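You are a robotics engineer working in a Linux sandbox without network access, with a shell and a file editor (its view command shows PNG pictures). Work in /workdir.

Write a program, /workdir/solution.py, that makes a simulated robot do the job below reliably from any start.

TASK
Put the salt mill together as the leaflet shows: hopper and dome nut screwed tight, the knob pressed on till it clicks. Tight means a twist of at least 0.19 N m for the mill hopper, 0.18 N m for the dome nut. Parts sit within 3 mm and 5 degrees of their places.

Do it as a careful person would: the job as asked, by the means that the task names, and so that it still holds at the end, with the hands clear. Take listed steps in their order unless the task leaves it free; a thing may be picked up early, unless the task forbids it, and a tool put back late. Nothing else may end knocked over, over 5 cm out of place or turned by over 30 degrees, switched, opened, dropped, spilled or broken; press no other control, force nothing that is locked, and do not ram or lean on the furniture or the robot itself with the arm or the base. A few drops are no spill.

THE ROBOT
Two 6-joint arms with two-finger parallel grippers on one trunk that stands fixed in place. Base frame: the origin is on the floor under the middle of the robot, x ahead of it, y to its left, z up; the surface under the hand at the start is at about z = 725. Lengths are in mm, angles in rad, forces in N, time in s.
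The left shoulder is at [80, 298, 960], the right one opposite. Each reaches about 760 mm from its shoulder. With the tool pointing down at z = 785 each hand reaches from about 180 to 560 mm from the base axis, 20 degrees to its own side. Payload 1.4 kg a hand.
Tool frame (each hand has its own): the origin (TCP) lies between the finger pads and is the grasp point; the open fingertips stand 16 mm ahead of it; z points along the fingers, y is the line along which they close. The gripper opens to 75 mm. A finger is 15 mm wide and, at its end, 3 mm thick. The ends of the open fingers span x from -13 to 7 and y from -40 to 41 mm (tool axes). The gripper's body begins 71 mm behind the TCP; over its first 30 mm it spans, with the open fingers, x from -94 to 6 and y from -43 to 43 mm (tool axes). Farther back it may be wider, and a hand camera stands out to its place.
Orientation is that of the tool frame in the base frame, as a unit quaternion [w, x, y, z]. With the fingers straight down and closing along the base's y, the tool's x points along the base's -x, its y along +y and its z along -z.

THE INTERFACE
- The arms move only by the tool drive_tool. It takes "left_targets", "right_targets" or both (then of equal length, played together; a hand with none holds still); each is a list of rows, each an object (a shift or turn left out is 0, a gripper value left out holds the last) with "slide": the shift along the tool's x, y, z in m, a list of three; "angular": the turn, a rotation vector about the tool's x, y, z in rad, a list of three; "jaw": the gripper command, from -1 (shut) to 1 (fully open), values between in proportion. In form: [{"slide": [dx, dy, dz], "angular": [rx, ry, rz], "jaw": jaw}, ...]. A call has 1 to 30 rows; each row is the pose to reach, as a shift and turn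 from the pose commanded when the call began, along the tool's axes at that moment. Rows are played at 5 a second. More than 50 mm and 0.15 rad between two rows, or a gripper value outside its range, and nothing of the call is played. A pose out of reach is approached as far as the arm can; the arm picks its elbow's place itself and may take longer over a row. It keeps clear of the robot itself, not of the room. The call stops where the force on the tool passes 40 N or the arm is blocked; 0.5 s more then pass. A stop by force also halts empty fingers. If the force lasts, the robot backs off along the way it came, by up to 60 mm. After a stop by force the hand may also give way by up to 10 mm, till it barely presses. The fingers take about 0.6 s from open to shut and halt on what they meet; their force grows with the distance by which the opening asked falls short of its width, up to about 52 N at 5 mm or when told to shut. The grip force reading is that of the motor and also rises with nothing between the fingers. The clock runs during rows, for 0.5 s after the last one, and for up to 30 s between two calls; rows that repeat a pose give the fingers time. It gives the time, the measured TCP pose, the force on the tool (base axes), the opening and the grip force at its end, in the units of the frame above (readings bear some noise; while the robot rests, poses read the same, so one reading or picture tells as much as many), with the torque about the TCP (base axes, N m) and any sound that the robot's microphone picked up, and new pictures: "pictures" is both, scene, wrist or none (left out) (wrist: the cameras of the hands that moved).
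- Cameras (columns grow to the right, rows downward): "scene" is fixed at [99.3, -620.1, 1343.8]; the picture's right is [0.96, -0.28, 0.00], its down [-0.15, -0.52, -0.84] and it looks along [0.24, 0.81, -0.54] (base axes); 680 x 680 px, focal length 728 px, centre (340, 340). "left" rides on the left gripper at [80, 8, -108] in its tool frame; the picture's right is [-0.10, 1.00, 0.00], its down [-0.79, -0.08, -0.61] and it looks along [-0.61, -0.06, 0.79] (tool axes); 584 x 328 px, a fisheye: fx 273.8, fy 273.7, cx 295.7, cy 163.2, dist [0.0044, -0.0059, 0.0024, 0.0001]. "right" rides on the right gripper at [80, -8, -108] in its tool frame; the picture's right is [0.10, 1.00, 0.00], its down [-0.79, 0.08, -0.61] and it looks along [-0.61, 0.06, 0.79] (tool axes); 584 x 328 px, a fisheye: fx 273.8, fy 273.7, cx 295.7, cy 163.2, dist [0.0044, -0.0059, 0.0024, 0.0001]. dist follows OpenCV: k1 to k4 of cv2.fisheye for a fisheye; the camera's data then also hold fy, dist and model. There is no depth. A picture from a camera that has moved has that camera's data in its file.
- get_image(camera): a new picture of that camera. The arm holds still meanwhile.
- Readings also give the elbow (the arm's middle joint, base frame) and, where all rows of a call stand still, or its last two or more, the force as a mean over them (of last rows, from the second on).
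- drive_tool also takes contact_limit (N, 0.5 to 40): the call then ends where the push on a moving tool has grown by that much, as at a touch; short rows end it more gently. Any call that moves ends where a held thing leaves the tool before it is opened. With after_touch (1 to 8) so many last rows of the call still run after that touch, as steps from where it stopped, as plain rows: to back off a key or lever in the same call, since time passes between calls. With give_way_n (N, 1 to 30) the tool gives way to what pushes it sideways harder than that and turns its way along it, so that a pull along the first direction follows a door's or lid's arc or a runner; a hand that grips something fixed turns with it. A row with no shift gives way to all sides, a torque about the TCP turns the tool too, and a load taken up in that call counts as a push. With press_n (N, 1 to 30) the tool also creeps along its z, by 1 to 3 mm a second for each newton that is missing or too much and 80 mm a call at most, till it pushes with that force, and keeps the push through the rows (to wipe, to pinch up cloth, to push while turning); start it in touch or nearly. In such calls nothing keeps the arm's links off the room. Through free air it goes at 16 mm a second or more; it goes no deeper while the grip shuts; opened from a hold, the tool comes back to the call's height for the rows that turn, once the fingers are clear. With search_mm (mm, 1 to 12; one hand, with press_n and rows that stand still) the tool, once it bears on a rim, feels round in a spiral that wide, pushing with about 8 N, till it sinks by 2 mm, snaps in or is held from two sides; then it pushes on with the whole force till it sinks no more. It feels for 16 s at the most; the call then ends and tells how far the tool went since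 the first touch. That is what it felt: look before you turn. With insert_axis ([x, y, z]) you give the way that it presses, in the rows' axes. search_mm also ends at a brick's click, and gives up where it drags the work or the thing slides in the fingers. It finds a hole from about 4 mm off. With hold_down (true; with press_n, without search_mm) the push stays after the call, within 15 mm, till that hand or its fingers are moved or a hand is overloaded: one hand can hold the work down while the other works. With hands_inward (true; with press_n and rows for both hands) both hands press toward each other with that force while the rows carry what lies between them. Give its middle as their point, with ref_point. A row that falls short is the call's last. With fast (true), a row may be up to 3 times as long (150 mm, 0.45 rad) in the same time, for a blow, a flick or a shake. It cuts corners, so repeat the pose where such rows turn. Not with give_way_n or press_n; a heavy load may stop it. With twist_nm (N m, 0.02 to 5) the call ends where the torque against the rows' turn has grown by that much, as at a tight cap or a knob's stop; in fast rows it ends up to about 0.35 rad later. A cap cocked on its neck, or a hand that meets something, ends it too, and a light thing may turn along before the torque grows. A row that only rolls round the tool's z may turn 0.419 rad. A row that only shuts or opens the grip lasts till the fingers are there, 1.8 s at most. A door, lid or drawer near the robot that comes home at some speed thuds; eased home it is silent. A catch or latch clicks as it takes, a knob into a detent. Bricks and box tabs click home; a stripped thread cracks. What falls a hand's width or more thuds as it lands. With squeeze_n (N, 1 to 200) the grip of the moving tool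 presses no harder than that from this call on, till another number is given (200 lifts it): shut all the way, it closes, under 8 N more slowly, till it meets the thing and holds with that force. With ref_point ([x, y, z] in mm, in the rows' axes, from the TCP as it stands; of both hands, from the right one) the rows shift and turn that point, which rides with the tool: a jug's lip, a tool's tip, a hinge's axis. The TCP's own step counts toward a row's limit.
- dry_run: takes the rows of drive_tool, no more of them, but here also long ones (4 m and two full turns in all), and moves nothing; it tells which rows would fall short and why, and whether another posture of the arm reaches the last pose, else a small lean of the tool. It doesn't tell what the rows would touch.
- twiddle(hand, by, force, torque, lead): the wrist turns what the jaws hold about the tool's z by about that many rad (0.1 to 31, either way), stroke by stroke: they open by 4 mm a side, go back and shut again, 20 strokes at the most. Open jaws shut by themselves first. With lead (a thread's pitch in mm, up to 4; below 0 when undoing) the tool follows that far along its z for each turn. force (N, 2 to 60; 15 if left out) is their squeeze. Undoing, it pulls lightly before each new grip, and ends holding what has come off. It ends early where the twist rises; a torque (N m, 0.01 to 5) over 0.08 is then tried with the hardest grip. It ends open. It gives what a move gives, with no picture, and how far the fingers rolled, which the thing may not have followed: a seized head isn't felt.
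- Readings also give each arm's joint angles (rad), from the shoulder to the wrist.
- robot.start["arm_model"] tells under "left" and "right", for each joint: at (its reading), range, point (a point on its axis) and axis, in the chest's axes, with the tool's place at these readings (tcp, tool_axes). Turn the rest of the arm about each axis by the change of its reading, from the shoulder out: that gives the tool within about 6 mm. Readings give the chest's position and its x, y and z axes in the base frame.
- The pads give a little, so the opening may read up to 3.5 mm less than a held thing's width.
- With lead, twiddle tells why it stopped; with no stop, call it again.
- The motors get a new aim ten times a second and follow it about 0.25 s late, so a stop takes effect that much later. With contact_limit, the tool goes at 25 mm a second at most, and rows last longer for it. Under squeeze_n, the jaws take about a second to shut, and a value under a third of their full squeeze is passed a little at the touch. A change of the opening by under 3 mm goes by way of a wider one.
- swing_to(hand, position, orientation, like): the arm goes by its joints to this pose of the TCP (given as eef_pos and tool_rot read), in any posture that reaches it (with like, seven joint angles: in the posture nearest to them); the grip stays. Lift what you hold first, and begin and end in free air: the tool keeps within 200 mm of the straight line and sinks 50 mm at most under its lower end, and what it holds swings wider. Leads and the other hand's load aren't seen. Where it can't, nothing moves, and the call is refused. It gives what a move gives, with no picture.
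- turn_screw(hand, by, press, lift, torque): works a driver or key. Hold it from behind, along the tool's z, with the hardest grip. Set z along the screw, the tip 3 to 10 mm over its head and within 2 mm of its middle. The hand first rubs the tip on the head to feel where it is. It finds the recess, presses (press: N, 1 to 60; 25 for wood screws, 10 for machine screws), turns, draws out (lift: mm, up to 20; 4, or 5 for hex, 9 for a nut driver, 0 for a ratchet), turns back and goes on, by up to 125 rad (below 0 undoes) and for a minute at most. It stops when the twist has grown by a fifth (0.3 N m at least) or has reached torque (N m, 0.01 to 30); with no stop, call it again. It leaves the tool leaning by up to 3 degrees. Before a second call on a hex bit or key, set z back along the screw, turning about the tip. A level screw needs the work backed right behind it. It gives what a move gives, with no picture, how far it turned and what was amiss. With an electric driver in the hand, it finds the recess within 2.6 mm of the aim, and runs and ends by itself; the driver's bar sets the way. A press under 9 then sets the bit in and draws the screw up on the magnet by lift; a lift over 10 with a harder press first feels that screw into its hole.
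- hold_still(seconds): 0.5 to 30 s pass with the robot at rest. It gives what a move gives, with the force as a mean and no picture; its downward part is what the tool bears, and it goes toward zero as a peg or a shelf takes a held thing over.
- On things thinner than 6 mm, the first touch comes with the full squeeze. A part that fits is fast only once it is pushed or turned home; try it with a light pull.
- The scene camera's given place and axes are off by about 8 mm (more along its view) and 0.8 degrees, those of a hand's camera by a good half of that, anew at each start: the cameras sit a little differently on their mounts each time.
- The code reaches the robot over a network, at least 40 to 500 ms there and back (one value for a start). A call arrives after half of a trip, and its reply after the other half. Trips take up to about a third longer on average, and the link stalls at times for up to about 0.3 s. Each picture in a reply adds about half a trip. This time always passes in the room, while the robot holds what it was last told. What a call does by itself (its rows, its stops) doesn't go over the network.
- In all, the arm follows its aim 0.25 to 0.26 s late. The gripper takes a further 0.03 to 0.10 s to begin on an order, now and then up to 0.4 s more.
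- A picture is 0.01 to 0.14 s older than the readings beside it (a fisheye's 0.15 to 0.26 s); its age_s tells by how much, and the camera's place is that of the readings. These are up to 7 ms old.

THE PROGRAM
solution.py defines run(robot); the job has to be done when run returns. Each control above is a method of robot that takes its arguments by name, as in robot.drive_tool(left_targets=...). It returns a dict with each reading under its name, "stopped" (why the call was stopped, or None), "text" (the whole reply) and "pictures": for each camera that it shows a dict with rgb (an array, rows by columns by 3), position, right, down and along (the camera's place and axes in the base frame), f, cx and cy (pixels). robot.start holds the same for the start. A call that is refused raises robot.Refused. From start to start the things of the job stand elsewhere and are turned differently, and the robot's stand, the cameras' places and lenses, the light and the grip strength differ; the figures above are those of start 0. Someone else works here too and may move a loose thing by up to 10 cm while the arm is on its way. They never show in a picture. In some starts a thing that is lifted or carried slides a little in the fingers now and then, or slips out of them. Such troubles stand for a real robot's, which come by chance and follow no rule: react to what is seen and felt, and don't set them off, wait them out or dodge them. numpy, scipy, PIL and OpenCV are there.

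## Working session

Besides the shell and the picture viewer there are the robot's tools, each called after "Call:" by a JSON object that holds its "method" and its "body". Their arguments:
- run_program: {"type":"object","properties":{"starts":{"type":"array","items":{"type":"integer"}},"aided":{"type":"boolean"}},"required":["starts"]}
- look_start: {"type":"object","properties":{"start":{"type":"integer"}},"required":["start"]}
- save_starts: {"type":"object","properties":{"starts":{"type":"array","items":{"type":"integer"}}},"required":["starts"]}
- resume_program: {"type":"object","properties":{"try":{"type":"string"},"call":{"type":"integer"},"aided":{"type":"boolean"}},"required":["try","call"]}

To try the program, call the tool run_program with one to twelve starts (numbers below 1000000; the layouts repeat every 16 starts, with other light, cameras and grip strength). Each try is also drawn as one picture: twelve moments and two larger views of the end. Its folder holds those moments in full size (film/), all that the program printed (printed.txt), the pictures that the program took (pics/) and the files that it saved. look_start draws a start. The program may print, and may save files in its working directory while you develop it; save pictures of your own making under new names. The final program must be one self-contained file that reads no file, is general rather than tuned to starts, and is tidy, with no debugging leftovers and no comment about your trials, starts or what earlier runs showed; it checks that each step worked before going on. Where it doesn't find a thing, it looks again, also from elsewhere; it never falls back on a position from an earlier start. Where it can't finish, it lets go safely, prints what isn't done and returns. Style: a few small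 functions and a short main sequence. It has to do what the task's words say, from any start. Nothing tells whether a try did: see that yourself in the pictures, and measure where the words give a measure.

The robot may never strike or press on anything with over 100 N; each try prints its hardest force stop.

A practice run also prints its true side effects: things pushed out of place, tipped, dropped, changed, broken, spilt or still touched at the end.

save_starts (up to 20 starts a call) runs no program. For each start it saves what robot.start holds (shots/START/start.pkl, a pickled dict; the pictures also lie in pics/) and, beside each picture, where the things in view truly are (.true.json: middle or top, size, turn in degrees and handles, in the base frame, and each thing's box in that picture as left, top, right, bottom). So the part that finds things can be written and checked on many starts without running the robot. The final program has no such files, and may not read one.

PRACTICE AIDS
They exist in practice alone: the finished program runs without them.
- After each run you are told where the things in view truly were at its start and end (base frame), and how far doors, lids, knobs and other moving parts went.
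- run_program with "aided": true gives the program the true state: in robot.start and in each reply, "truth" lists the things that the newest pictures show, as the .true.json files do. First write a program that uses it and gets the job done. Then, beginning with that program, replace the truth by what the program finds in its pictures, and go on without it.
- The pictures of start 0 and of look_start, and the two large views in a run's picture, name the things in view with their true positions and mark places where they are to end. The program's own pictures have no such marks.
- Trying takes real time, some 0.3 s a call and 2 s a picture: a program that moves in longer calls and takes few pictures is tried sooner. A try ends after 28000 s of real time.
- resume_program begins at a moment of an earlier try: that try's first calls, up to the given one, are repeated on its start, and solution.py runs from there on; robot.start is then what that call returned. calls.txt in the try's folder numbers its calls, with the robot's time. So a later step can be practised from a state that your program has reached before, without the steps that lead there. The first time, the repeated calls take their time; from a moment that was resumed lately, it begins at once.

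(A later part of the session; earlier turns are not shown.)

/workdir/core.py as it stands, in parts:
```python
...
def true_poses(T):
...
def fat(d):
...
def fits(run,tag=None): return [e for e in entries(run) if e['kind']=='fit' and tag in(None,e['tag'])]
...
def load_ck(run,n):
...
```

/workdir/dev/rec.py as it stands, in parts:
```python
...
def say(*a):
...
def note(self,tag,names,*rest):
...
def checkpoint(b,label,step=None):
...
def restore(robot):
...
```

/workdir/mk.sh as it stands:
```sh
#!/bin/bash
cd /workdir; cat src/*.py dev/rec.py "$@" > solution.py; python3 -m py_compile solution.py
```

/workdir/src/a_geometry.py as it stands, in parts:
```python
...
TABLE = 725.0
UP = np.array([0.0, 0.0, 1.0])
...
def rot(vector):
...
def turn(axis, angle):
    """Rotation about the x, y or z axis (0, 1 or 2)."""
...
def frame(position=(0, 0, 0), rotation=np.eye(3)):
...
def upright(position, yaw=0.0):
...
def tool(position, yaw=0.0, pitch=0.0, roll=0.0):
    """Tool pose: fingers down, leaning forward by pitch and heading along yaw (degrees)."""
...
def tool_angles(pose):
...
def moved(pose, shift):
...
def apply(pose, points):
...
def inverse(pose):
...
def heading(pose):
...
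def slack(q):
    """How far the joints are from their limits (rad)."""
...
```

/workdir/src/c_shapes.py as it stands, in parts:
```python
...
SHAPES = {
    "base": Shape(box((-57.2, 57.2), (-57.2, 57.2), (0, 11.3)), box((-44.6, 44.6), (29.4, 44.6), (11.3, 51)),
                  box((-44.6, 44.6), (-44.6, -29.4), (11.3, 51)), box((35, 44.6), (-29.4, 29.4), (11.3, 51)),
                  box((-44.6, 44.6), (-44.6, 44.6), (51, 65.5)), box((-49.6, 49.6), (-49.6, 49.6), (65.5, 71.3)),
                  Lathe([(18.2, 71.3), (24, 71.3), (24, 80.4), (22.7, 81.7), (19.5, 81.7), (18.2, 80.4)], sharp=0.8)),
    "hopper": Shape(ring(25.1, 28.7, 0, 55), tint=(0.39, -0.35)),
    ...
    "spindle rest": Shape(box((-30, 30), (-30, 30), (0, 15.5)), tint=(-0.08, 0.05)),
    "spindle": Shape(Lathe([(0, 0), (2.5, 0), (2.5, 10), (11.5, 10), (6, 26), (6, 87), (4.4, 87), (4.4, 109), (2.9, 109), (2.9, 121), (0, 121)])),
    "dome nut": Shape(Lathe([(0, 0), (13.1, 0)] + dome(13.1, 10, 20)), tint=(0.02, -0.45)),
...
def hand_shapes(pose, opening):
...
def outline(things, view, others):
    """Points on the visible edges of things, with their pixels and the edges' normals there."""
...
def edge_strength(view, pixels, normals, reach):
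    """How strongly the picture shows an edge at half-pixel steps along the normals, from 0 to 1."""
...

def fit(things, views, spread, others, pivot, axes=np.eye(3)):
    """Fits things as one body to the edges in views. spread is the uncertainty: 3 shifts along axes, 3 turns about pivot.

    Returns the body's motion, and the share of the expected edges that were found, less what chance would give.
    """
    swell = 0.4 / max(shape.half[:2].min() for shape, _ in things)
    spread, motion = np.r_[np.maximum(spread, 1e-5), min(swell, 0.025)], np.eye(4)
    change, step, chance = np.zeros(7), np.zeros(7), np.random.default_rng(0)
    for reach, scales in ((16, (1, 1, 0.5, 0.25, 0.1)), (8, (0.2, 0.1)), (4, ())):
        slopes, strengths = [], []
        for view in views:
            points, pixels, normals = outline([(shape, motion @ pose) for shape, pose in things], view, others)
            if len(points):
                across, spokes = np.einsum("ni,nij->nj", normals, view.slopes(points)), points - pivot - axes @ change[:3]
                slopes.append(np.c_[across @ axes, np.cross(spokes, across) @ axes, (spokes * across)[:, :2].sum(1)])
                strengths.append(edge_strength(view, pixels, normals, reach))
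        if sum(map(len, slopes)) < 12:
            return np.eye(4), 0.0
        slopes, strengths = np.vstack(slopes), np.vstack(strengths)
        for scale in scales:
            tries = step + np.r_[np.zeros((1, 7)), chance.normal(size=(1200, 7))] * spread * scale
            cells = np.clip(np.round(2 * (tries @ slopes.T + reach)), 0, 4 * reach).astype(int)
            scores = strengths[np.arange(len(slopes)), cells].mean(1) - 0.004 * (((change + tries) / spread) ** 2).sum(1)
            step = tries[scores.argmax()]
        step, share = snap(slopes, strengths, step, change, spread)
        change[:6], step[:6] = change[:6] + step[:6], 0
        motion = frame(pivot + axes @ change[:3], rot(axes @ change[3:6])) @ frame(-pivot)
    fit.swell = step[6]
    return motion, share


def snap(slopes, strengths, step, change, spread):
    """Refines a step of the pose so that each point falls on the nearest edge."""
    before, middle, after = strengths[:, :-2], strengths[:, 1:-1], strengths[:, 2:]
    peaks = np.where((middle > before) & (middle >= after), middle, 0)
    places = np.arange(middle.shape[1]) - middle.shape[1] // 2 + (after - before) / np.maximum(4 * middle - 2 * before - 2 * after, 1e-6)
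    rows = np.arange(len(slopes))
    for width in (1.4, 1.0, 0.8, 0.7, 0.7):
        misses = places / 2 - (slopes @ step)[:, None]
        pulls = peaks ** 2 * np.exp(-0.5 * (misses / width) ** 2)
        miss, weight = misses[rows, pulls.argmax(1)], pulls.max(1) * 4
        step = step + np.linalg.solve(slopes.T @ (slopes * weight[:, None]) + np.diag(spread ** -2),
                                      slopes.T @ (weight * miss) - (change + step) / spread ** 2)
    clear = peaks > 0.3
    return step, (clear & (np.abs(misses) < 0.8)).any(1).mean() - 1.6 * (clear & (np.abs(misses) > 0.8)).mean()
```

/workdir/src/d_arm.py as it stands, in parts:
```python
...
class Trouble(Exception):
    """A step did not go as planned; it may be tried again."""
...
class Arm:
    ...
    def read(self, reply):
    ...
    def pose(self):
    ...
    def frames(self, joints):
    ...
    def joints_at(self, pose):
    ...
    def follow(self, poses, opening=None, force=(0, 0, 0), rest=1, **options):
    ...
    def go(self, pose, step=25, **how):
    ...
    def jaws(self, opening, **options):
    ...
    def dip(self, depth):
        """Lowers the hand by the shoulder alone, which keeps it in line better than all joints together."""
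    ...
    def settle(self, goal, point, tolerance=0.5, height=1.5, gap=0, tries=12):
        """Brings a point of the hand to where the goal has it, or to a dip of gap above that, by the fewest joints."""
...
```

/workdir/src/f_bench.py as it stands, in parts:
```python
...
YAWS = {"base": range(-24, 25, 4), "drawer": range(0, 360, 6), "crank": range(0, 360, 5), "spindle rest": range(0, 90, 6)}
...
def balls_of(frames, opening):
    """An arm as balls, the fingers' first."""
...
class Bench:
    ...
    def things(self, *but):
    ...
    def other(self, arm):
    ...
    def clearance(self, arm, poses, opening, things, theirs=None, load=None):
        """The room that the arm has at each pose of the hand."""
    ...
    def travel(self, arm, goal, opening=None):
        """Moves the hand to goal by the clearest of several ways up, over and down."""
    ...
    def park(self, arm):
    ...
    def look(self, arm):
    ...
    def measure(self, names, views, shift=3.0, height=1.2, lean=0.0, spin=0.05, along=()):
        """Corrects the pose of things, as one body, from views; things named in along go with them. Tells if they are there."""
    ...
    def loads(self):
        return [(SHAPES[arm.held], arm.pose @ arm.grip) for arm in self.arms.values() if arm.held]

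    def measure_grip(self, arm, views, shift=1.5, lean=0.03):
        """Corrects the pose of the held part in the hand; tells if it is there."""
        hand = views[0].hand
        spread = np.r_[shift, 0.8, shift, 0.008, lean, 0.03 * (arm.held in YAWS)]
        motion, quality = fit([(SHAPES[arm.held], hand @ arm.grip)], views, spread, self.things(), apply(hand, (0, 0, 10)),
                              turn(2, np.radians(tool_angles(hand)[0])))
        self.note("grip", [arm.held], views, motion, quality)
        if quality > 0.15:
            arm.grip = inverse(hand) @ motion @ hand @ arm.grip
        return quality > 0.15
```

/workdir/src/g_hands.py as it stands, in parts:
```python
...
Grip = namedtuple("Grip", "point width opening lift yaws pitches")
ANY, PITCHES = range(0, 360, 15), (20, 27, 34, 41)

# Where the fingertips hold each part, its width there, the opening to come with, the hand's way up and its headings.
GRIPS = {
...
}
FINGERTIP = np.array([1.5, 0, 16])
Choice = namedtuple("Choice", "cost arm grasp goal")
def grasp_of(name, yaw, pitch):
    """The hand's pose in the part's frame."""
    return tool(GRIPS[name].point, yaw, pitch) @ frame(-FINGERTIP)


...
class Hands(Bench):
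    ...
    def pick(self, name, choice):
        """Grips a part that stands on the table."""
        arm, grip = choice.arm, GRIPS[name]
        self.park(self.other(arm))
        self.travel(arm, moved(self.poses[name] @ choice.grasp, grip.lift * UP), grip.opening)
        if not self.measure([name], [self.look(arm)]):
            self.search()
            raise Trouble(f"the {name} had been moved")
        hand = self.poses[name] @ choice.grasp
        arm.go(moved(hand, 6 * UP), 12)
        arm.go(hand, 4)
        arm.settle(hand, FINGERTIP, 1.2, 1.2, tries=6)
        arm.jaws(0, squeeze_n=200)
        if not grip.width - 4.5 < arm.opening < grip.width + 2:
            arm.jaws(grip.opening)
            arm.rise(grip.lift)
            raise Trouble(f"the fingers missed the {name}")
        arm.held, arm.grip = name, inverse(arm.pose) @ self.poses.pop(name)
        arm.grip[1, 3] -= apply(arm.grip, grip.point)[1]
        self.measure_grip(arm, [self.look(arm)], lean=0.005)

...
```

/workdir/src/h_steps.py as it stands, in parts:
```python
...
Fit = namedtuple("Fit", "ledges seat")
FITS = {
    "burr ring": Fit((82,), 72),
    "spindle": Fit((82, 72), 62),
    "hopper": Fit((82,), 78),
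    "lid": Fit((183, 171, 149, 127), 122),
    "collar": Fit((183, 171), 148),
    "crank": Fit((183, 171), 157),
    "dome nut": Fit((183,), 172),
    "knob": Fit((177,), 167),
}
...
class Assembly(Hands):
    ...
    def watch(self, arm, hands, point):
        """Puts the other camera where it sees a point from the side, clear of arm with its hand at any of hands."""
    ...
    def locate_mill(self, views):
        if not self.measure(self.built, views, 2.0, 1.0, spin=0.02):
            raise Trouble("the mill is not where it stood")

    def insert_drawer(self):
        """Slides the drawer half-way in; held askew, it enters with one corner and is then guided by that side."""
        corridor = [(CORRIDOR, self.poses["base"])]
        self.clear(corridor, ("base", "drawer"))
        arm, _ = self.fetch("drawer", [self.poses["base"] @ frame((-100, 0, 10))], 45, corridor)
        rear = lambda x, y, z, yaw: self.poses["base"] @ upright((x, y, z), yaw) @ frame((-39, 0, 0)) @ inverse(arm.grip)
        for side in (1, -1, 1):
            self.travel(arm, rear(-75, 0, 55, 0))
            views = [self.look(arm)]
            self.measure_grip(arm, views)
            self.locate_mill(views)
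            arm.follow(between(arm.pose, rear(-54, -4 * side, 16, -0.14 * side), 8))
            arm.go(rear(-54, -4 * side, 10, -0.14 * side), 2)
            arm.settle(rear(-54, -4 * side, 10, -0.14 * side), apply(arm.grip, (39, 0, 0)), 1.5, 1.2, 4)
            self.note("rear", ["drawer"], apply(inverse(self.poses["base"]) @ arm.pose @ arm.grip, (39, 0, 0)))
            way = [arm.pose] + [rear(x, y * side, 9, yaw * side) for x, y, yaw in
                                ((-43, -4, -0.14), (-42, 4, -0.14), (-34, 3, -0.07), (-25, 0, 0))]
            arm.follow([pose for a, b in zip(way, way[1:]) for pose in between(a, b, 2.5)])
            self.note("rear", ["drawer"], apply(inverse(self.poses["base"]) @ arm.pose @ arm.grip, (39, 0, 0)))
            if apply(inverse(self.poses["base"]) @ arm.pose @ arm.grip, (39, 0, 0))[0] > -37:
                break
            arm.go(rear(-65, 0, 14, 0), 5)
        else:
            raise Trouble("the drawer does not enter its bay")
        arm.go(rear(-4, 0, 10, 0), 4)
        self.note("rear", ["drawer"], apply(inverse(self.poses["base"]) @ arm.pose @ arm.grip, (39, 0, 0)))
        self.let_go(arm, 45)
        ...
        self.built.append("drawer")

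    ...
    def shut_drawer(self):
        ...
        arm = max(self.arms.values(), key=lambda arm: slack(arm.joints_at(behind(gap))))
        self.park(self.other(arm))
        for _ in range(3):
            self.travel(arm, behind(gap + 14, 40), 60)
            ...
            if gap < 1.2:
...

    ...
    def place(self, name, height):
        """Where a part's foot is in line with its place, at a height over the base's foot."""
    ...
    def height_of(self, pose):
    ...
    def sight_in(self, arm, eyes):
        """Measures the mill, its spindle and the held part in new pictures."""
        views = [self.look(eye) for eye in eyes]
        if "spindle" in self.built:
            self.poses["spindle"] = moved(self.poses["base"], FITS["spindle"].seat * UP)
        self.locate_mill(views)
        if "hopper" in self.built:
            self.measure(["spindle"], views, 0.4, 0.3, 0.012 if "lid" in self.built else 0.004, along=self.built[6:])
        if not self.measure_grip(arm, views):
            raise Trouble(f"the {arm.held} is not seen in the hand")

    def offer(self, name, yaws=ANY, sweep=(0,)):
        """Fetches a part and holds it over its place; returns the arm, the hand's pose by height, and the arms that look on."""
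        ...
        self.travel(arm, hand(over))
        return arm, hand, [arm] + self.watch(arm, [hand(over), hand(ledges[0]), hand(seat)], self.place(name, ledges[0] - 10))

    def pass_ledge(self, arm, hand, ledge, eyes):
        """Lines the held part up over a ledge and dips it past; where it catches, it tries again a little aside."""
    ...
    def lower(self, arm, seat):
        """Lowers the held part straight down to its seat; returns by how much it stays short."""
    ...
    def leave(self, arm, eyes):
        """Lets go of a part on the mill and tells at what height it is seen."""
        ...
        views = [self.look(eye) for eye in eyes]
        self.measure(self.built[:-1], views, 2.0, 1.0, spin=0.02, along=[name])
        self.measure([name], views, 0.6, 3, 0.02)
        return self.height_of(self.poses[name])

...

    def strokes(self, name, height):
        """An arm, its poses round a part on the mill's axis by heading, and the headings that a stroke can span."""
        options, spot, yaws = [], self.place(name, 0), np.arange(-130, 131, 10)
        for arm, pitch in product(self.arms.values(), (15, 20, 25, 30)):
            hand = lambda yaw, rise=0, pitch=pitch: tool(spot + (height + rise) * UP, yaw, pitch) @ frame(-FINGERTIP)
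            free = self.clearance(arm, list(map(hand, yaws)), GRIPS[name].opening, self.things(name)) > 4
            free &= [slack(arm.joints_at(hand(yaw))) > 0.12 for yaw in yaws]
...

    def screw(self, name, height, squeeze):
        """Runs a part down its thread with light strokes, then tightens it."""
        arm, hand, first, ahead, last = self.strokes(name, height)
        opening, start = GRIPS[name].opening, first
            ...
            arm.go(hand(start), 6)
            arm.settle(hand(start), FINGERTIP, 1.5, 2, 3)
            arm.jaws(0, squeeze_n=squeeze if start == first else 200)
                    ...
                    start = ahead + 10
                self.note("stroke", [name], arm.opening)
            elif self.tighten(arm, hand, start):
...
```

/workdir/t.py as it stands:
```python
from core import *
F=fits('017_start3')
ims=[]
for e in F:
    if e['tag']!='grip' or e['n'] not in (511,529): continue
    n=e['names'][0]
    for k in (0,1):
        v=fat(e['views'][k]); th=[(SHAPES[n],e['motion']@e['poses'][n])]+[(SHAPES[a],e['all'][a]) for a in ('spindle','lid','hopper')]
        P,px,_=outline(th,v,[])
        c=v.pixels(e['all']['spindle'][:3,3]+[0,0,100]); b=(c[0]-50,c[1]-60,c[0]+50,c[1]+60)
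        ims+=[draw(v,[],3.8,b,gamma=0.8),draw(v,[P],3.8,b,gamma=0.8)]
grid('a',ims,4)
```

View /workdir/v/a.png

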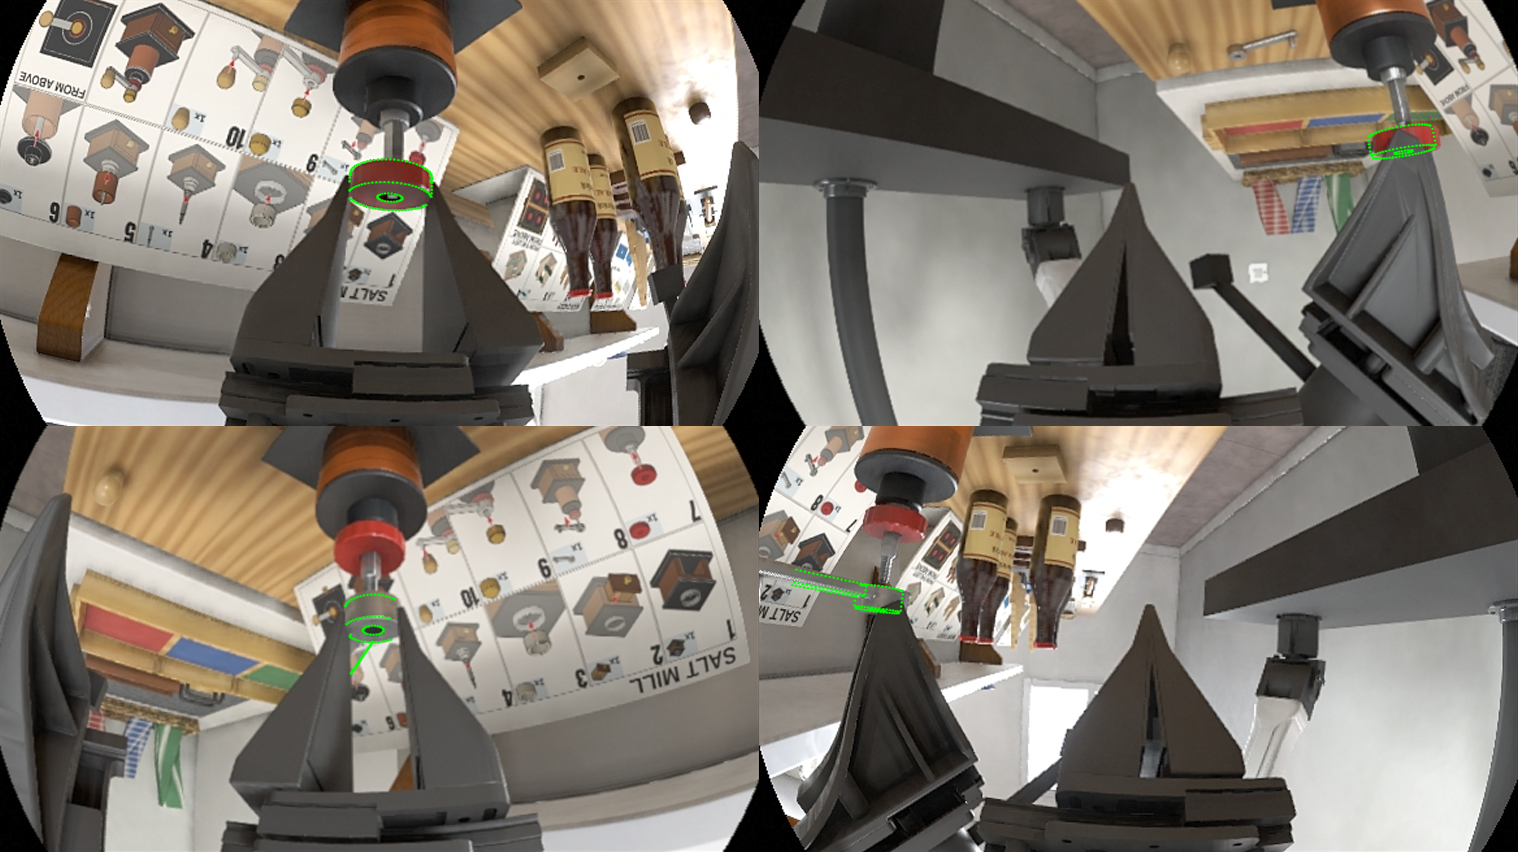

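```bash
cd /workdir && sed -i 's/c=v.pixels(e\[.all.\]\[.spindle.\]\[:3,3\]+\[0,0,100\]);/c=np.round(v.pixels(e["all"]["spindle"][:3,3]+[0,0,100]));/' t.py && python3 t.py
```

```text
(no output)
```

View /workdir/v/a.png

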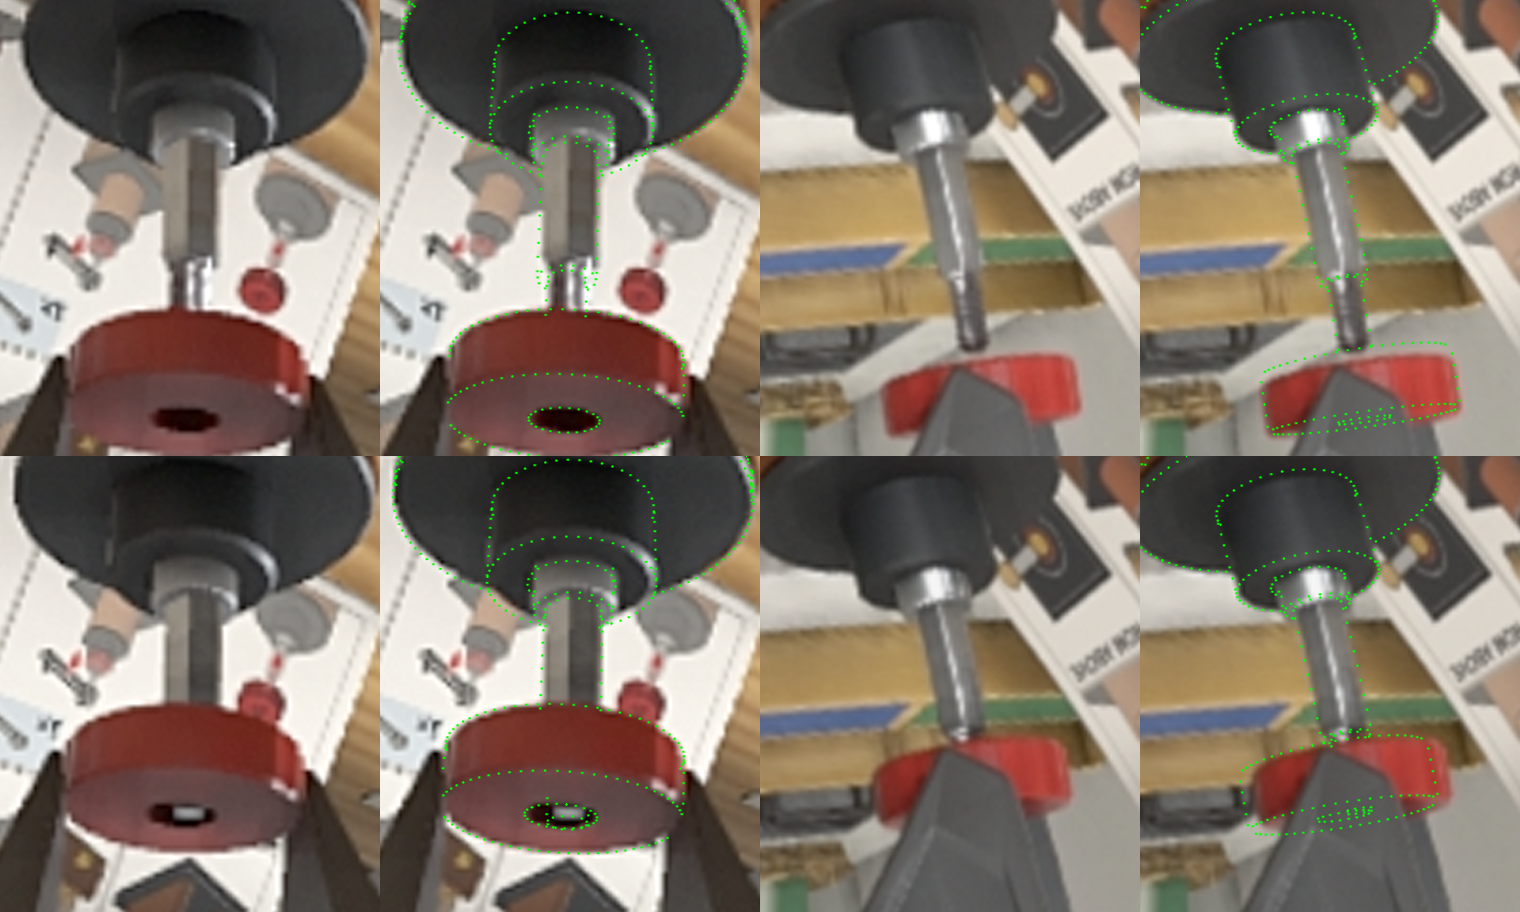

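```bash
cd /workdir && python3 - <<'E'
p='src/c_shapes.py'; s=open(p).read()
old=s[s.index("def fit("):s.index("def snap(")]
new='''def fit(things, views, spread, others, pivot, axes=np.eye(3)):
    """Fits things as one body to the edges in views. spread is the uncertainty: 3 shifts along axes, 3 turns about pivot.

    The things may look a little wider than they are, and the later views may see them higher than the first.
    Returns the body's motion, and the share of the expected edges that were found, less what chance would give.
    """
    spread = np.r_[np.maximum(spread, 1e-5), 1.2, 0.25 / max(12, *(shape.half[:2].min() for shape, _ in things))]
    motion, change, step, chance = np.eye(4), np.zeros(8), np.zeros(8), np.random.default_rng(0)
    for reach, scales in ((16, (1, 1, 0.5, 0.25, 0.1)), (8, (0.2, 0.1)), (4, ())):
        slopes, strengths = [], []
        for view in views:
            lift = UP * (view is not views[0])
            points, pixels, normals = outline([(shape, moved(motion @ pose, change[6] * lift)) for shape, pose in things], view, others)
            if len(points):
                across, spokes = np.einsum("ni,nij->nj", normals, view.slopes(points)), points - pivot - axes @ change[:3]
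                slopes.append(np.c_[across @ axes, np.cross(spokes, across) @ axes, across @ lift, (spokes * across)[:, :2].sum(1)])
                strengths.append(edge_strength(view, pixels, normals, reach))
        if sum(map(len, slopes)) < 12:
            return np.eye(4), 0.0
        slopes, strengths = np.vstack(slopes), np.vstack(strengths)
        for scale in scales:
            tries = step + np.r_[np.zeros((1, 8)), chance.normal(size=(1200, 8))] * spread * scale
            cells = np.clip(np.round(2 * (tries @ slopes.T + reach)), 0, 4 * reach).astype(int)
            scores = strengths[np.arange(len(slopes)), cells].mean(1) - 0.004 * (((change + tries) / spread) ** 2).sum(1)
            step = tries[scores.argmax()]
        step, share = snap(slopes, strengths, step, change, spread)
        change[:7], step[:7] = change[:7] + step[:7], 0
        motion = frame(pivot + axes @ change[:3], rot(axes @ change[3:6])) @ frame(-pivot)
    fit.swell = np.r_[change[6], step[7] * 100]
    return motion, share


'''
s=s.replace(old,new)
open(p,'w').write(s)
E
cat > t.py <<'E'
from core import *
F=fits('017_start3')
G={}
for e in F:
    if e['tag']!='grip' : continue
    views=[fat(v) for v in e['views']]; n=e['names'][0]; hand=views[0].hand
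    A=dict(e['all']); p=e['poses'][n]
    if n in G and len(views)==2: p=hand@G[n]
    occ=hand_shapes(hand,views[0].opening+2); out=[]
    if len(views)==2:
        built=[k for k in ('base','drawer','hopper','spindle','lid','collar') if k in A and np.linalg.norm(A[k][:2,3]-A['base'][:2,3])<20]
        for k,z in (('spindle',62),('lid',121),('collar',150)):
            if k in built: A[k]=moved(A['base'],z*UP)
        mill=lambda:[(SHAPES[k],A[k]) for k in built]
        m,q=fit(mill(),views[:1],np.r_[2,2,1,0,0,0.02],occ+[(SHAPES[n],p)],A['base'][:3,3])
        out+=['mill',apply(m,A['base'][:3,3])-A['base'][:3,3]]
        for k in built: A[k]=m@A[k]
        m,q=fit(mill(),views[1:],np.r_[2,2,2,0,0,0],occ+[(SHAPES[n],p)],A['base'][:3,3]); views[1].pose=inverse(m)@views[1].pose
        out+=['w',m[:3,3],'%.2f'%q]
        m,q=fit([(SHAPES['spindle'],A['spindle'])],views,np.r_[.4,.4,.3,.01,.01,0],occ+[(SHAPES[n],p)]+[(SHAPES[k],A[k]) for k in built if k!='spindle'],A['spindle'][:3,3])
        tip=apply(m@A['spindle'],(0,0,115)); out+=['tip',(tip-apply(A['spindle'],(0,0,115)))[:2]]
    oth=[(SHAPES[k],x) for k,x in A.items()]
    m,q=fit([(SHAPES[n],p)],views,np.r_[1.5,0.8,1.5,0.008,0.03,0.03*(n in YAWS)],oth+occ,apply(hand,(0,0,10)),turn(2,np.radians(tool_angles(hand)[0])))
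    G[n]=inverse(hand)@m@p
    t=true_poses(e['truth'])
    print(e['n'],n,*out,'grip',G[n][:3,3],'q%.2f'%q,fit.swell,*(['rel',((m@p)[:3,3]-tip)[:2],'true',(t[n]-t['base'])[:2,3]] if len(views)==2 else []))
E
python3 t.py | tr -s ' '
```

```text
396 lid grip [ 3.13 0.58 28.66] q0.77 [0. 0.94]
402 lid mill [0.07 0.02 0.12] w [-0.27 -0.25 0.03] 0.62 tip [ 0.45 -0.3 ] grip [ 3.1 0.65 28.96] q0.62 [0.9 1.09] rel [-1.91 1.98] true [-3. 3.]
415 lid mill [0.02 0.04 0.25] w [-0.22 -0.23 -0.2 ] 0.63 tip [ 0.22 -0.48] grip [ 4.23 1. 26.17] q0.59 [-0.23 -2.11] rel [-0.37 0.21] true [0. 0.]
427 lid mill [ 0.37 -0.2 -0.16] w [-0.38 0.35 0.04] 0.60 tip [ 0.29 -0.43] grip [ 3.88 0.72 26.42] q0.64 [-0.16 -0.96] rel [-1.95 2.69] true [-1. 2.]
436 lid mill [0.03 0.04 0.23] w [-0.33 -0.4 -0.02] 0.60 tip [ 0.62 -0.4 ] grip [ 4.02 0.71 26.09] q0.67 [-0. -1.12] rel [0.43 1.04] true [2. 1.]
441 lid mill [ 0.64 -0.36 -0.47] w [-0.98 -0.04 0.76] 0.62 tip [ 0.56 -0.52] grip [ 3.87 0.73 26.71] q0.63 [-0.13 -0.71] rel [1.05 0.77] true [2. 0.]
455 lid mill [ 0.69 -0.36 -0.59] w [-0.95 0.16 0.7 ] 0.62 tip [ 0.46 -0.36] grip [ 3.98 0.79 26.63] q0.62 [-0.25 -0.64] rel [-1.19 1.1 ] true [0. 1.]
460 lid mill [ 1.26 -0.77 -1.17] w [-1.8 0.19 1.6 ] 0.62 tip [-0.56 0.12] grip [ 3.79 0.76 27.65] q0.64 [0.16 0.27] rel [ 0.92 -0.84] true [ 1. -1.]
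463 lid mill [-0.43 0.37 0.96] w [-0.12 -0.92 -0.67] 0.63 tip [ 1.08 -0.91] grip [ 4.4 0.88 25.92] q0.66 [ 0.49 -1.29] rel [-0.4 0.9] true [1. 0.]
491 collar grip [ 5.51 0.37 17.21] q0.87 [ 0. -1.61]
497 collar mill [ 1.14 0.65 -1.63] w [-0.39 -2.46 1.43] 0.52 tip [0.45 0.31] grip [ 5.01 0.55 17.98] q0.78 [ 0.55 -0.12] rel [ 3.03 -0.23] true [4. 0.]
511 collar mill [ 1.3 0.79 -1.93] w [-0.29 -3.29 1.44] 0.54 tip [0.45 0.2 ] grip [ 4.98 0.55 17.99] q0.75 [ 0.41 -0.33] rel [-0.27 0.28] true [ 1. -1.]
515 collar mill [ 1.14 0.9 -1.77] w [-0.33 -2.77 1.69] 0.55 tip [-0.02 -0.22] grip [ 5.49 0.55 17.36] q0.78 [ 0.09 -1.21] rel [-0.99 -0.84] true [ 0. -2.]
529 collar mill [ 0.59 0.61 -1.48] w [ 0.11 -2.2 1.41] 0.49 tip [0.59 0.69] grip [ 5.5 0.67 17.3 ] q0.77 [ 0.1 -0.97] rel [ 0.01 -0.93] true [ 1. -1.]
553 collar mill [ 0.52 0.1 -0.56] w [ 1.24 -3.33 0.7 ] 0.55 tip [-0.05 -0.05] grip [ 5.7 0.58 17.02] q0.78 [ 0.09 -0.97] rel [2.04 1.48] true [3. 1.]
587 crank grip [-0.37 0.43 16.21] q0.63 [ 0. -1.38]
603 crank grip [ 1. 1.15 19.85] q0.49 [ 0. -1.84]
610 crank mill [ 0.33 -0.7 -0.4 ] w [ 0.95 2.31 -0.42] 0.64 tip [-0.16 0.13] grip [ 1.09 1.21 20.95] q0.59 [-1.58 5.09] rel [3.07 3.29] true [4.25 0.96]
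618 crank mill [ 0.33 -0.7 -0.31] w [ 0.97 2.63 -0.84] 0.65 tip [-0.13 -0.1 ] grip [ 2.12 1.17 19.64] q0.59 [-1.84 4.28] rel [-2.85 3.81] true [-0.7 0.92]
```

```bash
cd /workdir && python3 - <<'E'
def sub(p,old,new):
    s=open(p).read(); assert s.count(old)==1,(p,old,s.count(old)); open(p,'w').write(s.replace(old,new))
sub('src/c_shapes.py',"    fit.swell = np.r_[change[6], step[7] * 100]\n","")
sub('src/c_shapes.py',"(6, 87), (4.4, 87), (4.4, 109), (2.9, 109), (2.9, 121), (0, 121)","(6, 87.5), (4.4, 87.5), (4.4, 108.5), (2.9, 108.8), (2.9, 120.6), (0, 120.6)")
# occluders
sub('src/f_bench.py','''        return [(SHAPES[arm.held], arm.pose @ arm.grip) for arm in self.arms.values() if arm.held]
''','''        """The parts that are held, and the hands that hold them."""
        return [thing for arm in self.arms.values() if arm.held
                for thing in [(SHAPES[arm.held], arm.pose @ arm.grip)] + hand_shapes(arm.pose, arm.opening + 2)]
''')
sub('src/f_bench.py','''        spread = np.r_[shift, 0.8, shift, 0.008, lean, 0.03 * (arm.held in YAWS)]
        motion, quality = fit([(SHAPES[arm.held], hand @ arm.grip)], views, spread, self.things(), apply(hand, (0, 0, 10)),
                              turn(2, np.radians(tool_angles(hand)[0])))
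''','''        spread = np.r_[shift, 0.8, shift, 0.008, lean, 0.06 * (arm.held in YAWS)]
        motion, quality = fit([(SHAPES[arm.held], hand @ arm.grip)], views, spread, self.things() + self.loads()[1:],
                              apply(hand, (0, 0, 10)), turn(2, np.radians(tool_angles(hand)[0])))
''')
sub('src/g_hands.py',s:=open('src/g_hands.py').read()[open('src/g_hands.py').read().index("# Where the fingertips hold"):open('src/g_hands.py').read().index("FINGERTIP = ")],
'''# How far down the fingertips reach on each part, its width there, the opening to come with, the hand's way up and its headings.
GRIPS = {
    "base": Grip((0, 0, 72), 47.4, 68, 30, ANY, PITCHES),
    "drawer": Grip((-22, 0, 19), 56, 75, 40, (0, 180), (27, 34)),
    "burr ring": Grip((0, 0, 8), 35.4, 55, 32, ANY, PITCHES),
    "spindle": Grip((0, 0, 50), 12, 36, 35, ANY, PITCHES),
    "hopper": Grip((0, 0, 32), 57.4, 75, 40, ANY, PITCHES),
    "lid": Grip((0, 0, 11), 26, 46, 32, ANY, PITCHES),
    "collar": Grip((0, 0, 1.2), 33.2, 53, 30, ANY, PITCHES[:3]),
    "crank": Grip((0, 0, 1.2), 24.4, 44, 35, (-25, -12, 0, 12, 25, 170, 180, 190), PITCHES[:3]),
    "dome nut": Grip((0, 0, 1.5), 26.2, 46, 35, ANY, PITCHES[:3]),
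    "knob": Grip((0, 0, 11), 29.6, 50, 40, ANY, PITCHES),
}
''')
sub('src/g_hands.py',"    return tool(GRIPS[name].point, yaw, pitch) @ frame(-FINGERTIP)","    return tool(GRIPS[name].point + 5.5 * np.sin(np.radians(pitch)) * UP, yaw, pitch) @ frame(-FINGERTIP)")
sub('src/g_hands.py',"""        self.travel(arm, moved(self.poses[name] @ choice.grasp, grip.lift * UP), grip.opening)
""","""        self.poses[name][2, 3] = TABLE + 6 * (name == "spindle")
        self.travel(arm, moved(self.poses[name] @ choice.grasp, grip.lift * UP), grip.opening)
""")
sub('src/h_steps.py','''    "lid": Fit((183, 171, 149, 127), 122),
    "collar": Fit((183, 171), 148),
    "crank": Fit((183, 171), 157),
    "dome nut": Fit((183,), 172),
    "knob": Fit((177,), 167),''','''    "lid": Fit((183, 171, 150, 127), 121),
    "collar": Fit((183, 171), 150),
    "crank": Fit((183, 171), 159),
    "dome nut": Fit((183,), 172),
    "knob": Fit((179,), 164),''')
sub('src/h_steps.py','''        if not self.measure(self.built, views, 2.0, 1.0, spin=0.02):
            raise Trouble("the mill is not where it stood")
''','''        """Measures the mill in the first view, and brings the other views into line with that."""
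        if not self.measure(self.built, views[:1], 2.0, 1.0, spin=0.02):
            raise Trouble("the mill is not where it stood")
        mill = [(SHAPES[name], self.poses[name]) for name in self.built]
        for view in views[1:]:
            motion, quality = fit(mill, [view], np.r_[2, 2, 2, 0, 0, 0], self.loads(), self.poses["base"][:3, 3])
            self.note("watcher", [], motion[:3, 3], quality, view.support)
            if quality > 0.2:
                view.pose = inverse(motion) @ view.pose
''')
sub('src/h_steps.py','''        self.measure(self.built[:-1], views, 2.0, 1.0, spin=0.02, along=[name])
''','''        self.locate_mill(views)
''')
E
cat > t.py <<'E'
from core import *
b=load_ck('017_start3',580)
for n,p in b.poses.items(): print(n,p[:3,3],np.degrees(heading(p)).round())
arm=b.arms['right']; left=b.arms['left']
spot=b.place('dome nut',159)
for pitch in (27,35,45,55):
    out=[]
    for yaw in range(-15,121,15):
        h=tool(spot+[0,-70,9],yaw,pitch)@frame(-FINGERTIP)
        theirs=balls_of(arm.frames(arm.joints_at(h)),8)
        hands=[tool(spot+[0,0,18],y,20)@frame(-FINGERTIP) for y in range(-100,30,10)]
        room=b.clearance(left,hands,46,[],theirs)
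        out.append('%d:s%.2f r%.0f'%(yaw,slack(arm.joints_at(h)),room.min()))
    print(pitch,*out)
print([round(slack(left.joints_at(h)),2) for h in hands])
E
python3 t.py
```

```text
base [466.62  14.06 724.5 ] 2.0
drawer [459.63  13.93 734.68] 2.0
burr ring [466.62  14.06 796.5 ] 2.0
crank [ 382.02 -229.17  724.34] 19.0
spindle rest [439.74 213.81 724.96] 9.0
dome nut [297.98  53.04 725.07] -0.0
knob [ 315.11 -196.51  725.63] -0.0
spindle [466.58  13.75 787.52] 2.0
hopper [466.62  14.06 796.  ] 0.0
lid [466.83  13.61 845.49] 32.0
collar [465.98  13.05 874.45] 19.0
27 -15:s0.56 r-79 0:s0.68 r-80 15:s0.76 r-70 30:s0.78 r-64 45:s0.76 r-66 60:s0.69 r-65 75:s0.57 r-58 90:s0.41 r-47 105:s0.20 r-44 120:s-0.04 r-45
35 -15:s0.73 r-65 0:s0.90 r-54 15:s1.00 r-48 30:s1.03 r-46 45:s1.01 r-46 60:s0.91 r-45 75:s0.75 r-39 90:s0.53 r-37 105:s0.25 r-39 120:s-0.10 r-45
45 -15:s0.84 r-60 0:s1.01 r-45 15:s1.00 r-46 30:s0.97 r-41 45:s1.00 r-33 60:s1.02 r-27 75:s0.84 r-30 90:s0.68 r-30 105:s0.29 r-29 120:s-0.21 r-27
55 -15:s0.69 r-42 0:s0.90 r-42 15:s0.79 r-33 30:s0.75 r-29 45:s0.78 r-30 60:s0.88 r-28 75:s0.69 r-24 90:s0.55 r-21 105:s0.29 r-24 120:s-0.48 r-28
[np.float64(0.08), np.float64(0.19), np.float64(0.28), np.float64(0.35), np.float64(0.4), np.float64(0.43), np.float64(0.45), np.float64(0.45), np.float64(0.44), np.float64(0.4), np.float64(0.35), np.float64(0.28), np.float64(0.2)]
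```

```bash
cd /workdir && cat > t.py <<'E'
from core import *
b=load_ck('017_start3',580)
arm=b.arms['right']; left=b.arms['left']
spot=b.place('dome nut',159)
np.set_printoptions(precision=0)
Y=np.arange(-100,31,10); print(Y)
for lp in (20,30,40):
  print('left pitch',lp,[round(slack(left.joints_at(tool(spot+[0,0,18],y,lp)@frame(-FINGERTIP))),2).item() for y in Y])
  for pitch,yaw in product((45,60,70),(45,70,90)):
        h=tool(spot+[0,-70,9],yaw,pitch)@frame(-FINGERTIP)
        theirs=balls_of(arm.frames(arm.joints_at(h)),8)
        hands=[tool(spot+[0,0,18],y,lp)@frame(-FINGERTIP) for y in Y]
        room=b.clearance(left,hands,40,[],theirs)
        print('  ',pitch,yaw,'s%.2f'%slack(arm.joints_at(h)),'own%.0f'%b.clearance(arm,[h],20,b.things('crank'))[0],(room+10).round())
E
python3 t.py
```

```text
[-100  -90  -80  -70  -60  -50  -40  -30  -20  -10    0   10   20   30]
left pitch 20 [0.08, 0.19, 0.28, 0.35, 0.4, 0.43, 0.45, 0.45, 0.44, 0.4, 0.35, 0.28, 0.2, 0.09]
   45 45 s1.00 own31 [-15. -21. -23. -21. -17. -14. -11. -11. -11.  -8.  -6. -11. -13. -14.]
   45 70 s0.89 own46 [-17.  -9. -13. -16. -14. -14. -18. -11.  -4.  -1.  -5.  -8.  -9.  -8.]
   45 90 s0.68 own23 [-18.  -8. -18. -18.  -9. -16. -20. -11.  -5.  -0.  -1.  -3.  -3.  -1.]
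   60 45 s0.69 own45 [  2.  -7. -14. -12.  -3.   7.  12.  13.  15.  13.  10.   9.   9.  11.]
   60 70 s0.70 own50 [ 9.  2. -5. -6.  0.  3.  7. 15. 23. 23. 20. 18. 18. 19.]
   60 90 s0.46 own23 [ 3. 10.  3. -1.  2. -1.  1.  8. 17. 25. 27. 24. 24. 24.]
   70 45 s0.53 own39 [ 9.  2.  1.  5. 13. 23. 28. 30. 30. 27. 26. 25. 26. 12.]
   70 70 s0.58 own51 [25. 17. 12. 11. 16. 20. 24. 32. 41. 40. 37. 36. 36. 37.]
   70 90 s0.29 own26 [20. 27. 20. 16. 18. 16. 18. 24. 33. 41. 44. 42. 41. 41.]
left pitch 30 [0.25, 0.41, 0.54, 0.65, 0.73, 0.78, 0.8, 0.8, 0.78, 0.73, 0.65, 0.55, 0.42, 0.26]
   45 45 s1.00 own31 [ -1.  -9. -14. -15. -20. -22. -14.  -9.  -7.  -7.  -9. -14. -21. -25.]
   45 70 s0.89 own46 [ -2.   1.  -8. -16. -20. -14.  -6.  -7.  -4.  -4.  -5.  -5. -12. -16.]
   45 90 s0.68 own23 [ -7.   1.  -7. -13. -13.  -8. -12. -14.  -9.  -1.   1.  -3.  -8. -11.]
   60 45 s0.69 own45 [15.  8.  1. -2. -1.  4. 11. 14. 15. 13. 11.  5.  1. -0.]
   60 70 s0.70 own50 [25. 18. 11.  7.  7. 10. 16. 18. 23. 23. 21. 15. 11.  9.]
   60 90 s0.46 own23 [19. 25. 19. 14. 12. 14. 12. 13. 17. 24. 28. 23. 18. 15.]
   70 45 s0.53 own39 [26. 19. 15. 15. 17. 22. 28. 31. 31. 28. 22. 18. 15. 15.]
   70 70 s0.58 own51 [26. 33. 28. 25. 25. 28. 33. 36. 37. 39. 37. 31. 27. 26.]
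   70 90 s0.29 own26 [26. 37. 37. 32. 30. 31. 30. 31. 35. 39. 43. 40. 35. 32.]
left pitch 40 [0.39, 0.61, 0.79, 0.93, 1.03, 1.09, 1.13, 1.13, 1.09, 1.03, 0.93, 0.79, 0.61, 0.4]
   45 45 s1.00 own31 [ 13.   7.   1.  -4.  -6.  -8. -12. -11.  -7.  -6.  -7. -23. -40. -48.]
   45 70 s0.89 own46 [ 16.  14.   8.   2.  -4.  -7.  -7.  -4.  -2.  -2.  -4.  -9. -12. -19.]
   45 90 s0.68 own23 [ 11.  17.  11.   5.   0.  -2.  -1.   1.  -2.  -2.  -0.  -4.  -7. -11.]
   60 45 s0.69 own45 [19. 25. 19. 14. 11. 10. 11. 14. 15. 14. 10.  6.  1. -6.]
   60 70 s0.70 own50 [19. 35. 29. 24. 21. 19. 19. 21. 24. 24. 20. 16. 10.  4.]
   60 90 s0.46 own23 [19. 37. 37. 31. 27. 25. 24. 25. 24. 25. 27. 23. 18. 11.]
   70 45 s0.53 own39 [19. 37. 33. 29. 27. 27. 29. 31. 31. 28. 24. 16.  9.  5.]
   70 70 s0.58 own51 [19. 37. 46. 37. 38. 37. 37. 40. 41. 41. 37. 31. 23. 18.]
   70 90 s0.29 own26 [19. 37. 51. 37. 45. 43. 42. 43. 42. 43. 44. 41. 33. 26.]
```

```bash
cd /workdir && python3 - <<'E'
def sub(p,old,new):
    s=open(p).read(); assert s.count(old)==1,(p,old,s.count(old)); open(p,'w').write(s.replace(old,new))
P='src/h_steps.py'
s=open(P).read()
sub(P,s[s.index("        views = [self.look(eye) for eye in eyes]\n        if \"spindle\" in self.built:"):s.index("        if not self.measure_grip(arm, views):\n            raise Trouble(f\"the {arm.held} is not seen")],
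'''        views = [self.look(eye) for eye in eyes]
        for name in self.built[2:]:
            self.poses[name] = upright(np.r_[self.poses["base"][:2, 3], self.poses[name][2, 3]], heading(self.poses[name]))
        self.locate_mill(views)
        if arm.held == "knob":
            self.measure(["crank"], views, 0.7, 0.7, 0.012)
        elif "hopper" in self.built:
            self.measure(["spindle"], views, 0.4, 0.3, 0.012 if "lid" in self.built else 0.004, along=self.built[6:])
''')
sub(P,"        return arm, hand, [arm] + self.watch(arm, [hand(over), hand(ledges[0]), hand(seat)], self.place(name, ledges[0] - 10))",
"""        hands = [hand(height, yaw) for height in (over, ledges[0], seat) for yaw in np.radians(sweep)]
        return arm, hand, [arm] + self.watch(arm, hands, self.place(name, ledges[0] - 10))""")
sub(P,"""    def strokes(self, name, height):""","""    def hold_crank(self):
        \"\"\"Takes the crank by its pin with the right hand, and swings it round to where the leaflet shows it.\"\"\"
        arm = self.arms["right"]
        hand = lambda yaw: tool(apply(upright(self.poses["crank"][:3, 3], yaw), (70, 0, 13)), 68, 68) @ frame((0, 0, 5) - FINGERTIP)
        self.park(self.other(arm))
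        self.travel(arm, moved(hand(heading(self.poses["crank"])), 28 * UP), 36)
        views = [self.look(arm)]
        self.locate_mill(views)
        self.measure(["crank"], views, 0.5, 0.7, spin=0.1)
        start, end = heading(self.poses["crank"]), heading(self.poses["base"]) - np.pi / 2
        arm.go(hand(start), 6)
        arm.settle(hand(start), FINGERTIP, 1.5, 1.5, tries=4)
        arm.jaws(0, squeeze_n=20)
        self.note("pin", ["crank"], arm.opening)
        arm.follow([hand(yaw) for yaw in np.linspace(start, end, int(abs(end - start) / 0.07) + 2)[1:]])
        arm.settle(hand(end), FINGERTIP, 1.0, 1.5, tries=4)
        self.poses["crank"] = upright(self.poses["crank"][:3, 3], end)
        self.note("swung", ["crank", "spindle"], np.degrees(end))

    def strokes(self, name, height, arms, theirs):""")
sub(P,"product(self.arms.values(), (15, 20, 25, 30))","product(arms, (15, 20, 25, 30))")
sub(P,"GRIPS[name].opening, self.things(name)) > 4","GRIPS[name].opening, self.things(name), theirs) > 2")
sub(P,"    def screw(self, name, height, squeeze):","    def screw(self, name, height, squeeze, helper=None):")
sub(P,"        arm, hand, first, ahead, last = self.strokes(name, height)","""        arms = [arm for arm in self.arms.values() if arm is not helper]
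        arm, hand, first, ahead, last = self.strokes(name, height, arms, helper and balls_of(helper.frames(helper.joints), 8))""")
sub(P,"""        self.park(self.other(arm))
        self.travel(arm, hand(first, 25), opening)""","""        if not helper:
            self.park(self.other(arm))
        self.travel(arm, hand(first, 25), opening)""")
sub(P,"arm.settle(hand(start), FINGERTIP, 1.5, 2, 3)","arm.settle(hand(start), FINGERTIP, 1.5, 2, tries=3)")
sub(P,"apply(arm.grip, (39, 0, 0)), 1.5, 1.2, 4)","apply(arm.grip, (39, 0, 0)), 1.5, 1.2, tries=4)")
sub(P,"""self.note("stroke", [name], arm.opening)""","""self.note("stroke", [name, "spindle"], arm.opening)""")
E
cat > dev/x8.py <<'E'
def main(robot):
    b,k=restore(robot)
    for n in ('lid','collar'): b.poses[n][2,3]=b.poses['base'][2,3]+FITS[n].seat
    arm,hand,eyes=b.offer('crank',[-90,-60,-30,-120],(0,-35,35))
    say('   arm',arm.side,tool_angles(arm.pose),[tool_angles(e.pose) for e in eyes])
    arm.go(hand(200,0.55),10)
    h0=lambda height,yaw=0: hand(height,yaw+0.55)
    b.pass_ledge(arm,h0,183,eyes)
    ledge=171; done=False
    for count in range(6):
        way=1 if count%2==0 else -1
        at=lambda yaw,depth: hand(ledge-depth,np.radians(yaw*way))
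        b.sight_in(arm,eyes)
        arm.settle(at(32,0),arm.grip[:3,3],gap=3)
        b.sight_in(arm,eyes)
        arm.settle(at(32,0),arm.grip[:3,3],gap=3)
        arm.dip(5)
        for k in range(6):
            b.note('sweep',['crank','spindle'],((arm.pose-at(0,0))@arm.grip)[:3,3],np.degrees(heading(arm.pose@arm.grip)))
            if b.height_of(arm.pose@arm.grip)<ledge-1.8: done=True; break
            arm.follow([at(32-11*k-j*2.75,2+(k*4+j)*0.12) for j in (1,2,3,4)])
        if done or b.height_of(arm.pose@arm.grip)<ledge-1.8: break
        arm.dip(-3)
    else: checkpoint(b,'not on',10); return
    b.lower(arm,159)
    b.note('height',['crank','spindle'],b.leave(arm,eyes))
    checkpoint(b,'crank',11)
    arm,hand,eyes=b.offer('dome nut')
    say('   arm',arm.side,tool_angles(arm.pose),[tool_angles(e.pose) for e in eyes])
    try: b.pass_ledge(arm,hand,183,eyes)
    except Trouble: checkpoint(b,'nut not on',11); return
    b.lower(arm,172)
    b.note('height',['dome nut','spindle'],b.leave(arm,eyes))
    checkpoint(b,'nut',12)
    b.hold_crank()
    checkpoint(b,'held',13)
    b.screw('dome nut',174,12,b.arms['right'])
    checkpoint(b,'screwed',14)
E
./mk.sh dev/x8.py; grep -n "^ *58[0-2]\b" runs/017_start3/calls.txt | head; head -3 runs/017_start3/calls.txt
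```

```text
580:580 1178.3 s hold_still
581:581 1186.2 s drive_tool
582:582 1192.6 s drive_tool
1 1.0 s swing_to
2 2.1 s swing_to
3 5.7 s drive_tool
```

Call:
{"method": "resume_program", "body": {"try": "017_start3", "call": 580, "aided": true}}

```text
start 3: the program ran to its end; ended at 1718 s after 239 calls; force stops 0; side effects: mill crank is still touched; picture: runs/018_start3/film.png
truly, at the start (base frame, mm): mill drawer middle [377.0, 130.0, 746.0], turned -90.0 degrees; burr ring middle [521.0, 164.0, 735.0], turned -93.0 degrees; mill spindle middle [442.0, 223.0, 791.0], turned -79.0 degrees; hopper lid middle [363.0, -94.0, 737.0], turned -114.0 degrees; thrust collar middle [537.0, -201.0, 729.0], turned -24.0 degrees; mill crank middle [426.0, -209.0, 735.0], turned 19.0 degrees; mill hopper middle [354.0, 215.0, 752.0], turned 5.0 degrees; dome nut middle [304.0, 60.0, 735.0], turned -65.0 degrees; crank knob middle [326.0, -189.0, 742.0], turned -23.0 degrees; ale bottle middle [415.0, 440.0, 828.0], turned -82.0 degrees; handle end cap middle [330.0, 395.0, 734.0], turned -90.0 degrees; ale bottle middle [415.0, 340.0, 828.0], turned -104.0 degrees; ale bottle middle [520.0, 440.0, 828.0], turned -70.0 degrees; ale bottle middle [520.0, 340.0, 828.0], turned -95.0 degrees; caddy base middle [465.0, 615.0, 736.0], turned -90.0 degrees; salt mill base middle [500.0, 5.0, 766.0], turned -90.0 degrees
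truly, at the end (base frame, mm): mill drawer middle [455.0, 23.0, 758.0], turned -86.0 degrees; mill spindle middle [473.0, 24.0, 847.0], turned 154.0 degrees; hopper lid middle [473.0, 24.0, 858.0], turned -82.0 degrees; thrust collar middle [473.0, 24.0, 880.0], turned -110.0 degrees; mill crank middle [483.0, -9.0, 894.0], turned -72.0 degrees; mill hopper middle [473.0, 23.0, 825.0], turned -128.0 degrees; dome nut middle [473.0, 24.0, 908.0], turned -2.0 degrees; crank knob middle [326.0, -189.0, 742.0], turned -23.0 degrees; salt mill base middle [473.0, 23.0, 766.0], turned -86.0 degrees; leaflet middle [676.0, -2.0, 830.0], turned -92.0 degrees; spindle rest middle [440.0, 224.0, 733.0], turned -79.0 degrees; ale bottle middle [520.0, 340.0, 828.0], turned -95.0 degrees; ale bottle middle [415.0, 340.0, 828.0], turned -104.0 degrees; serving bowl middle [735.0, -165.0, 1105.0], turned 90.0 degrees; potato middle [849.0, 44.0, 1072.0], turned 113.0 degrees; ale bottle middle [520.0, 440.0, 828.0], turned -70.0 degrees
[646 1302s] CHECKPOINT crank call 646 real 219 cpu 19
[680 1366s] CHECKPOINT nut call 680 real 350 cpu 26
[689 1390s] CHECKPOINT held call 689 real 379 cpu 28
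         ~~~~^^^^^
  File "solution.py", line 1557, in main
    b.screw('dome nut',174,12,b.arms['right'])
    ~~~~~~~^^^^^^^^^^^^^^^^^^^^^^^^^^^^^^^^^^^
  File "solution.py", line 1455, in screw
    raise Trouble(f"the {name} does not get tight")
<run_path>.Trouble: the dome nut does not get tight

[819 1717s] END real 1384 cpu 32
```

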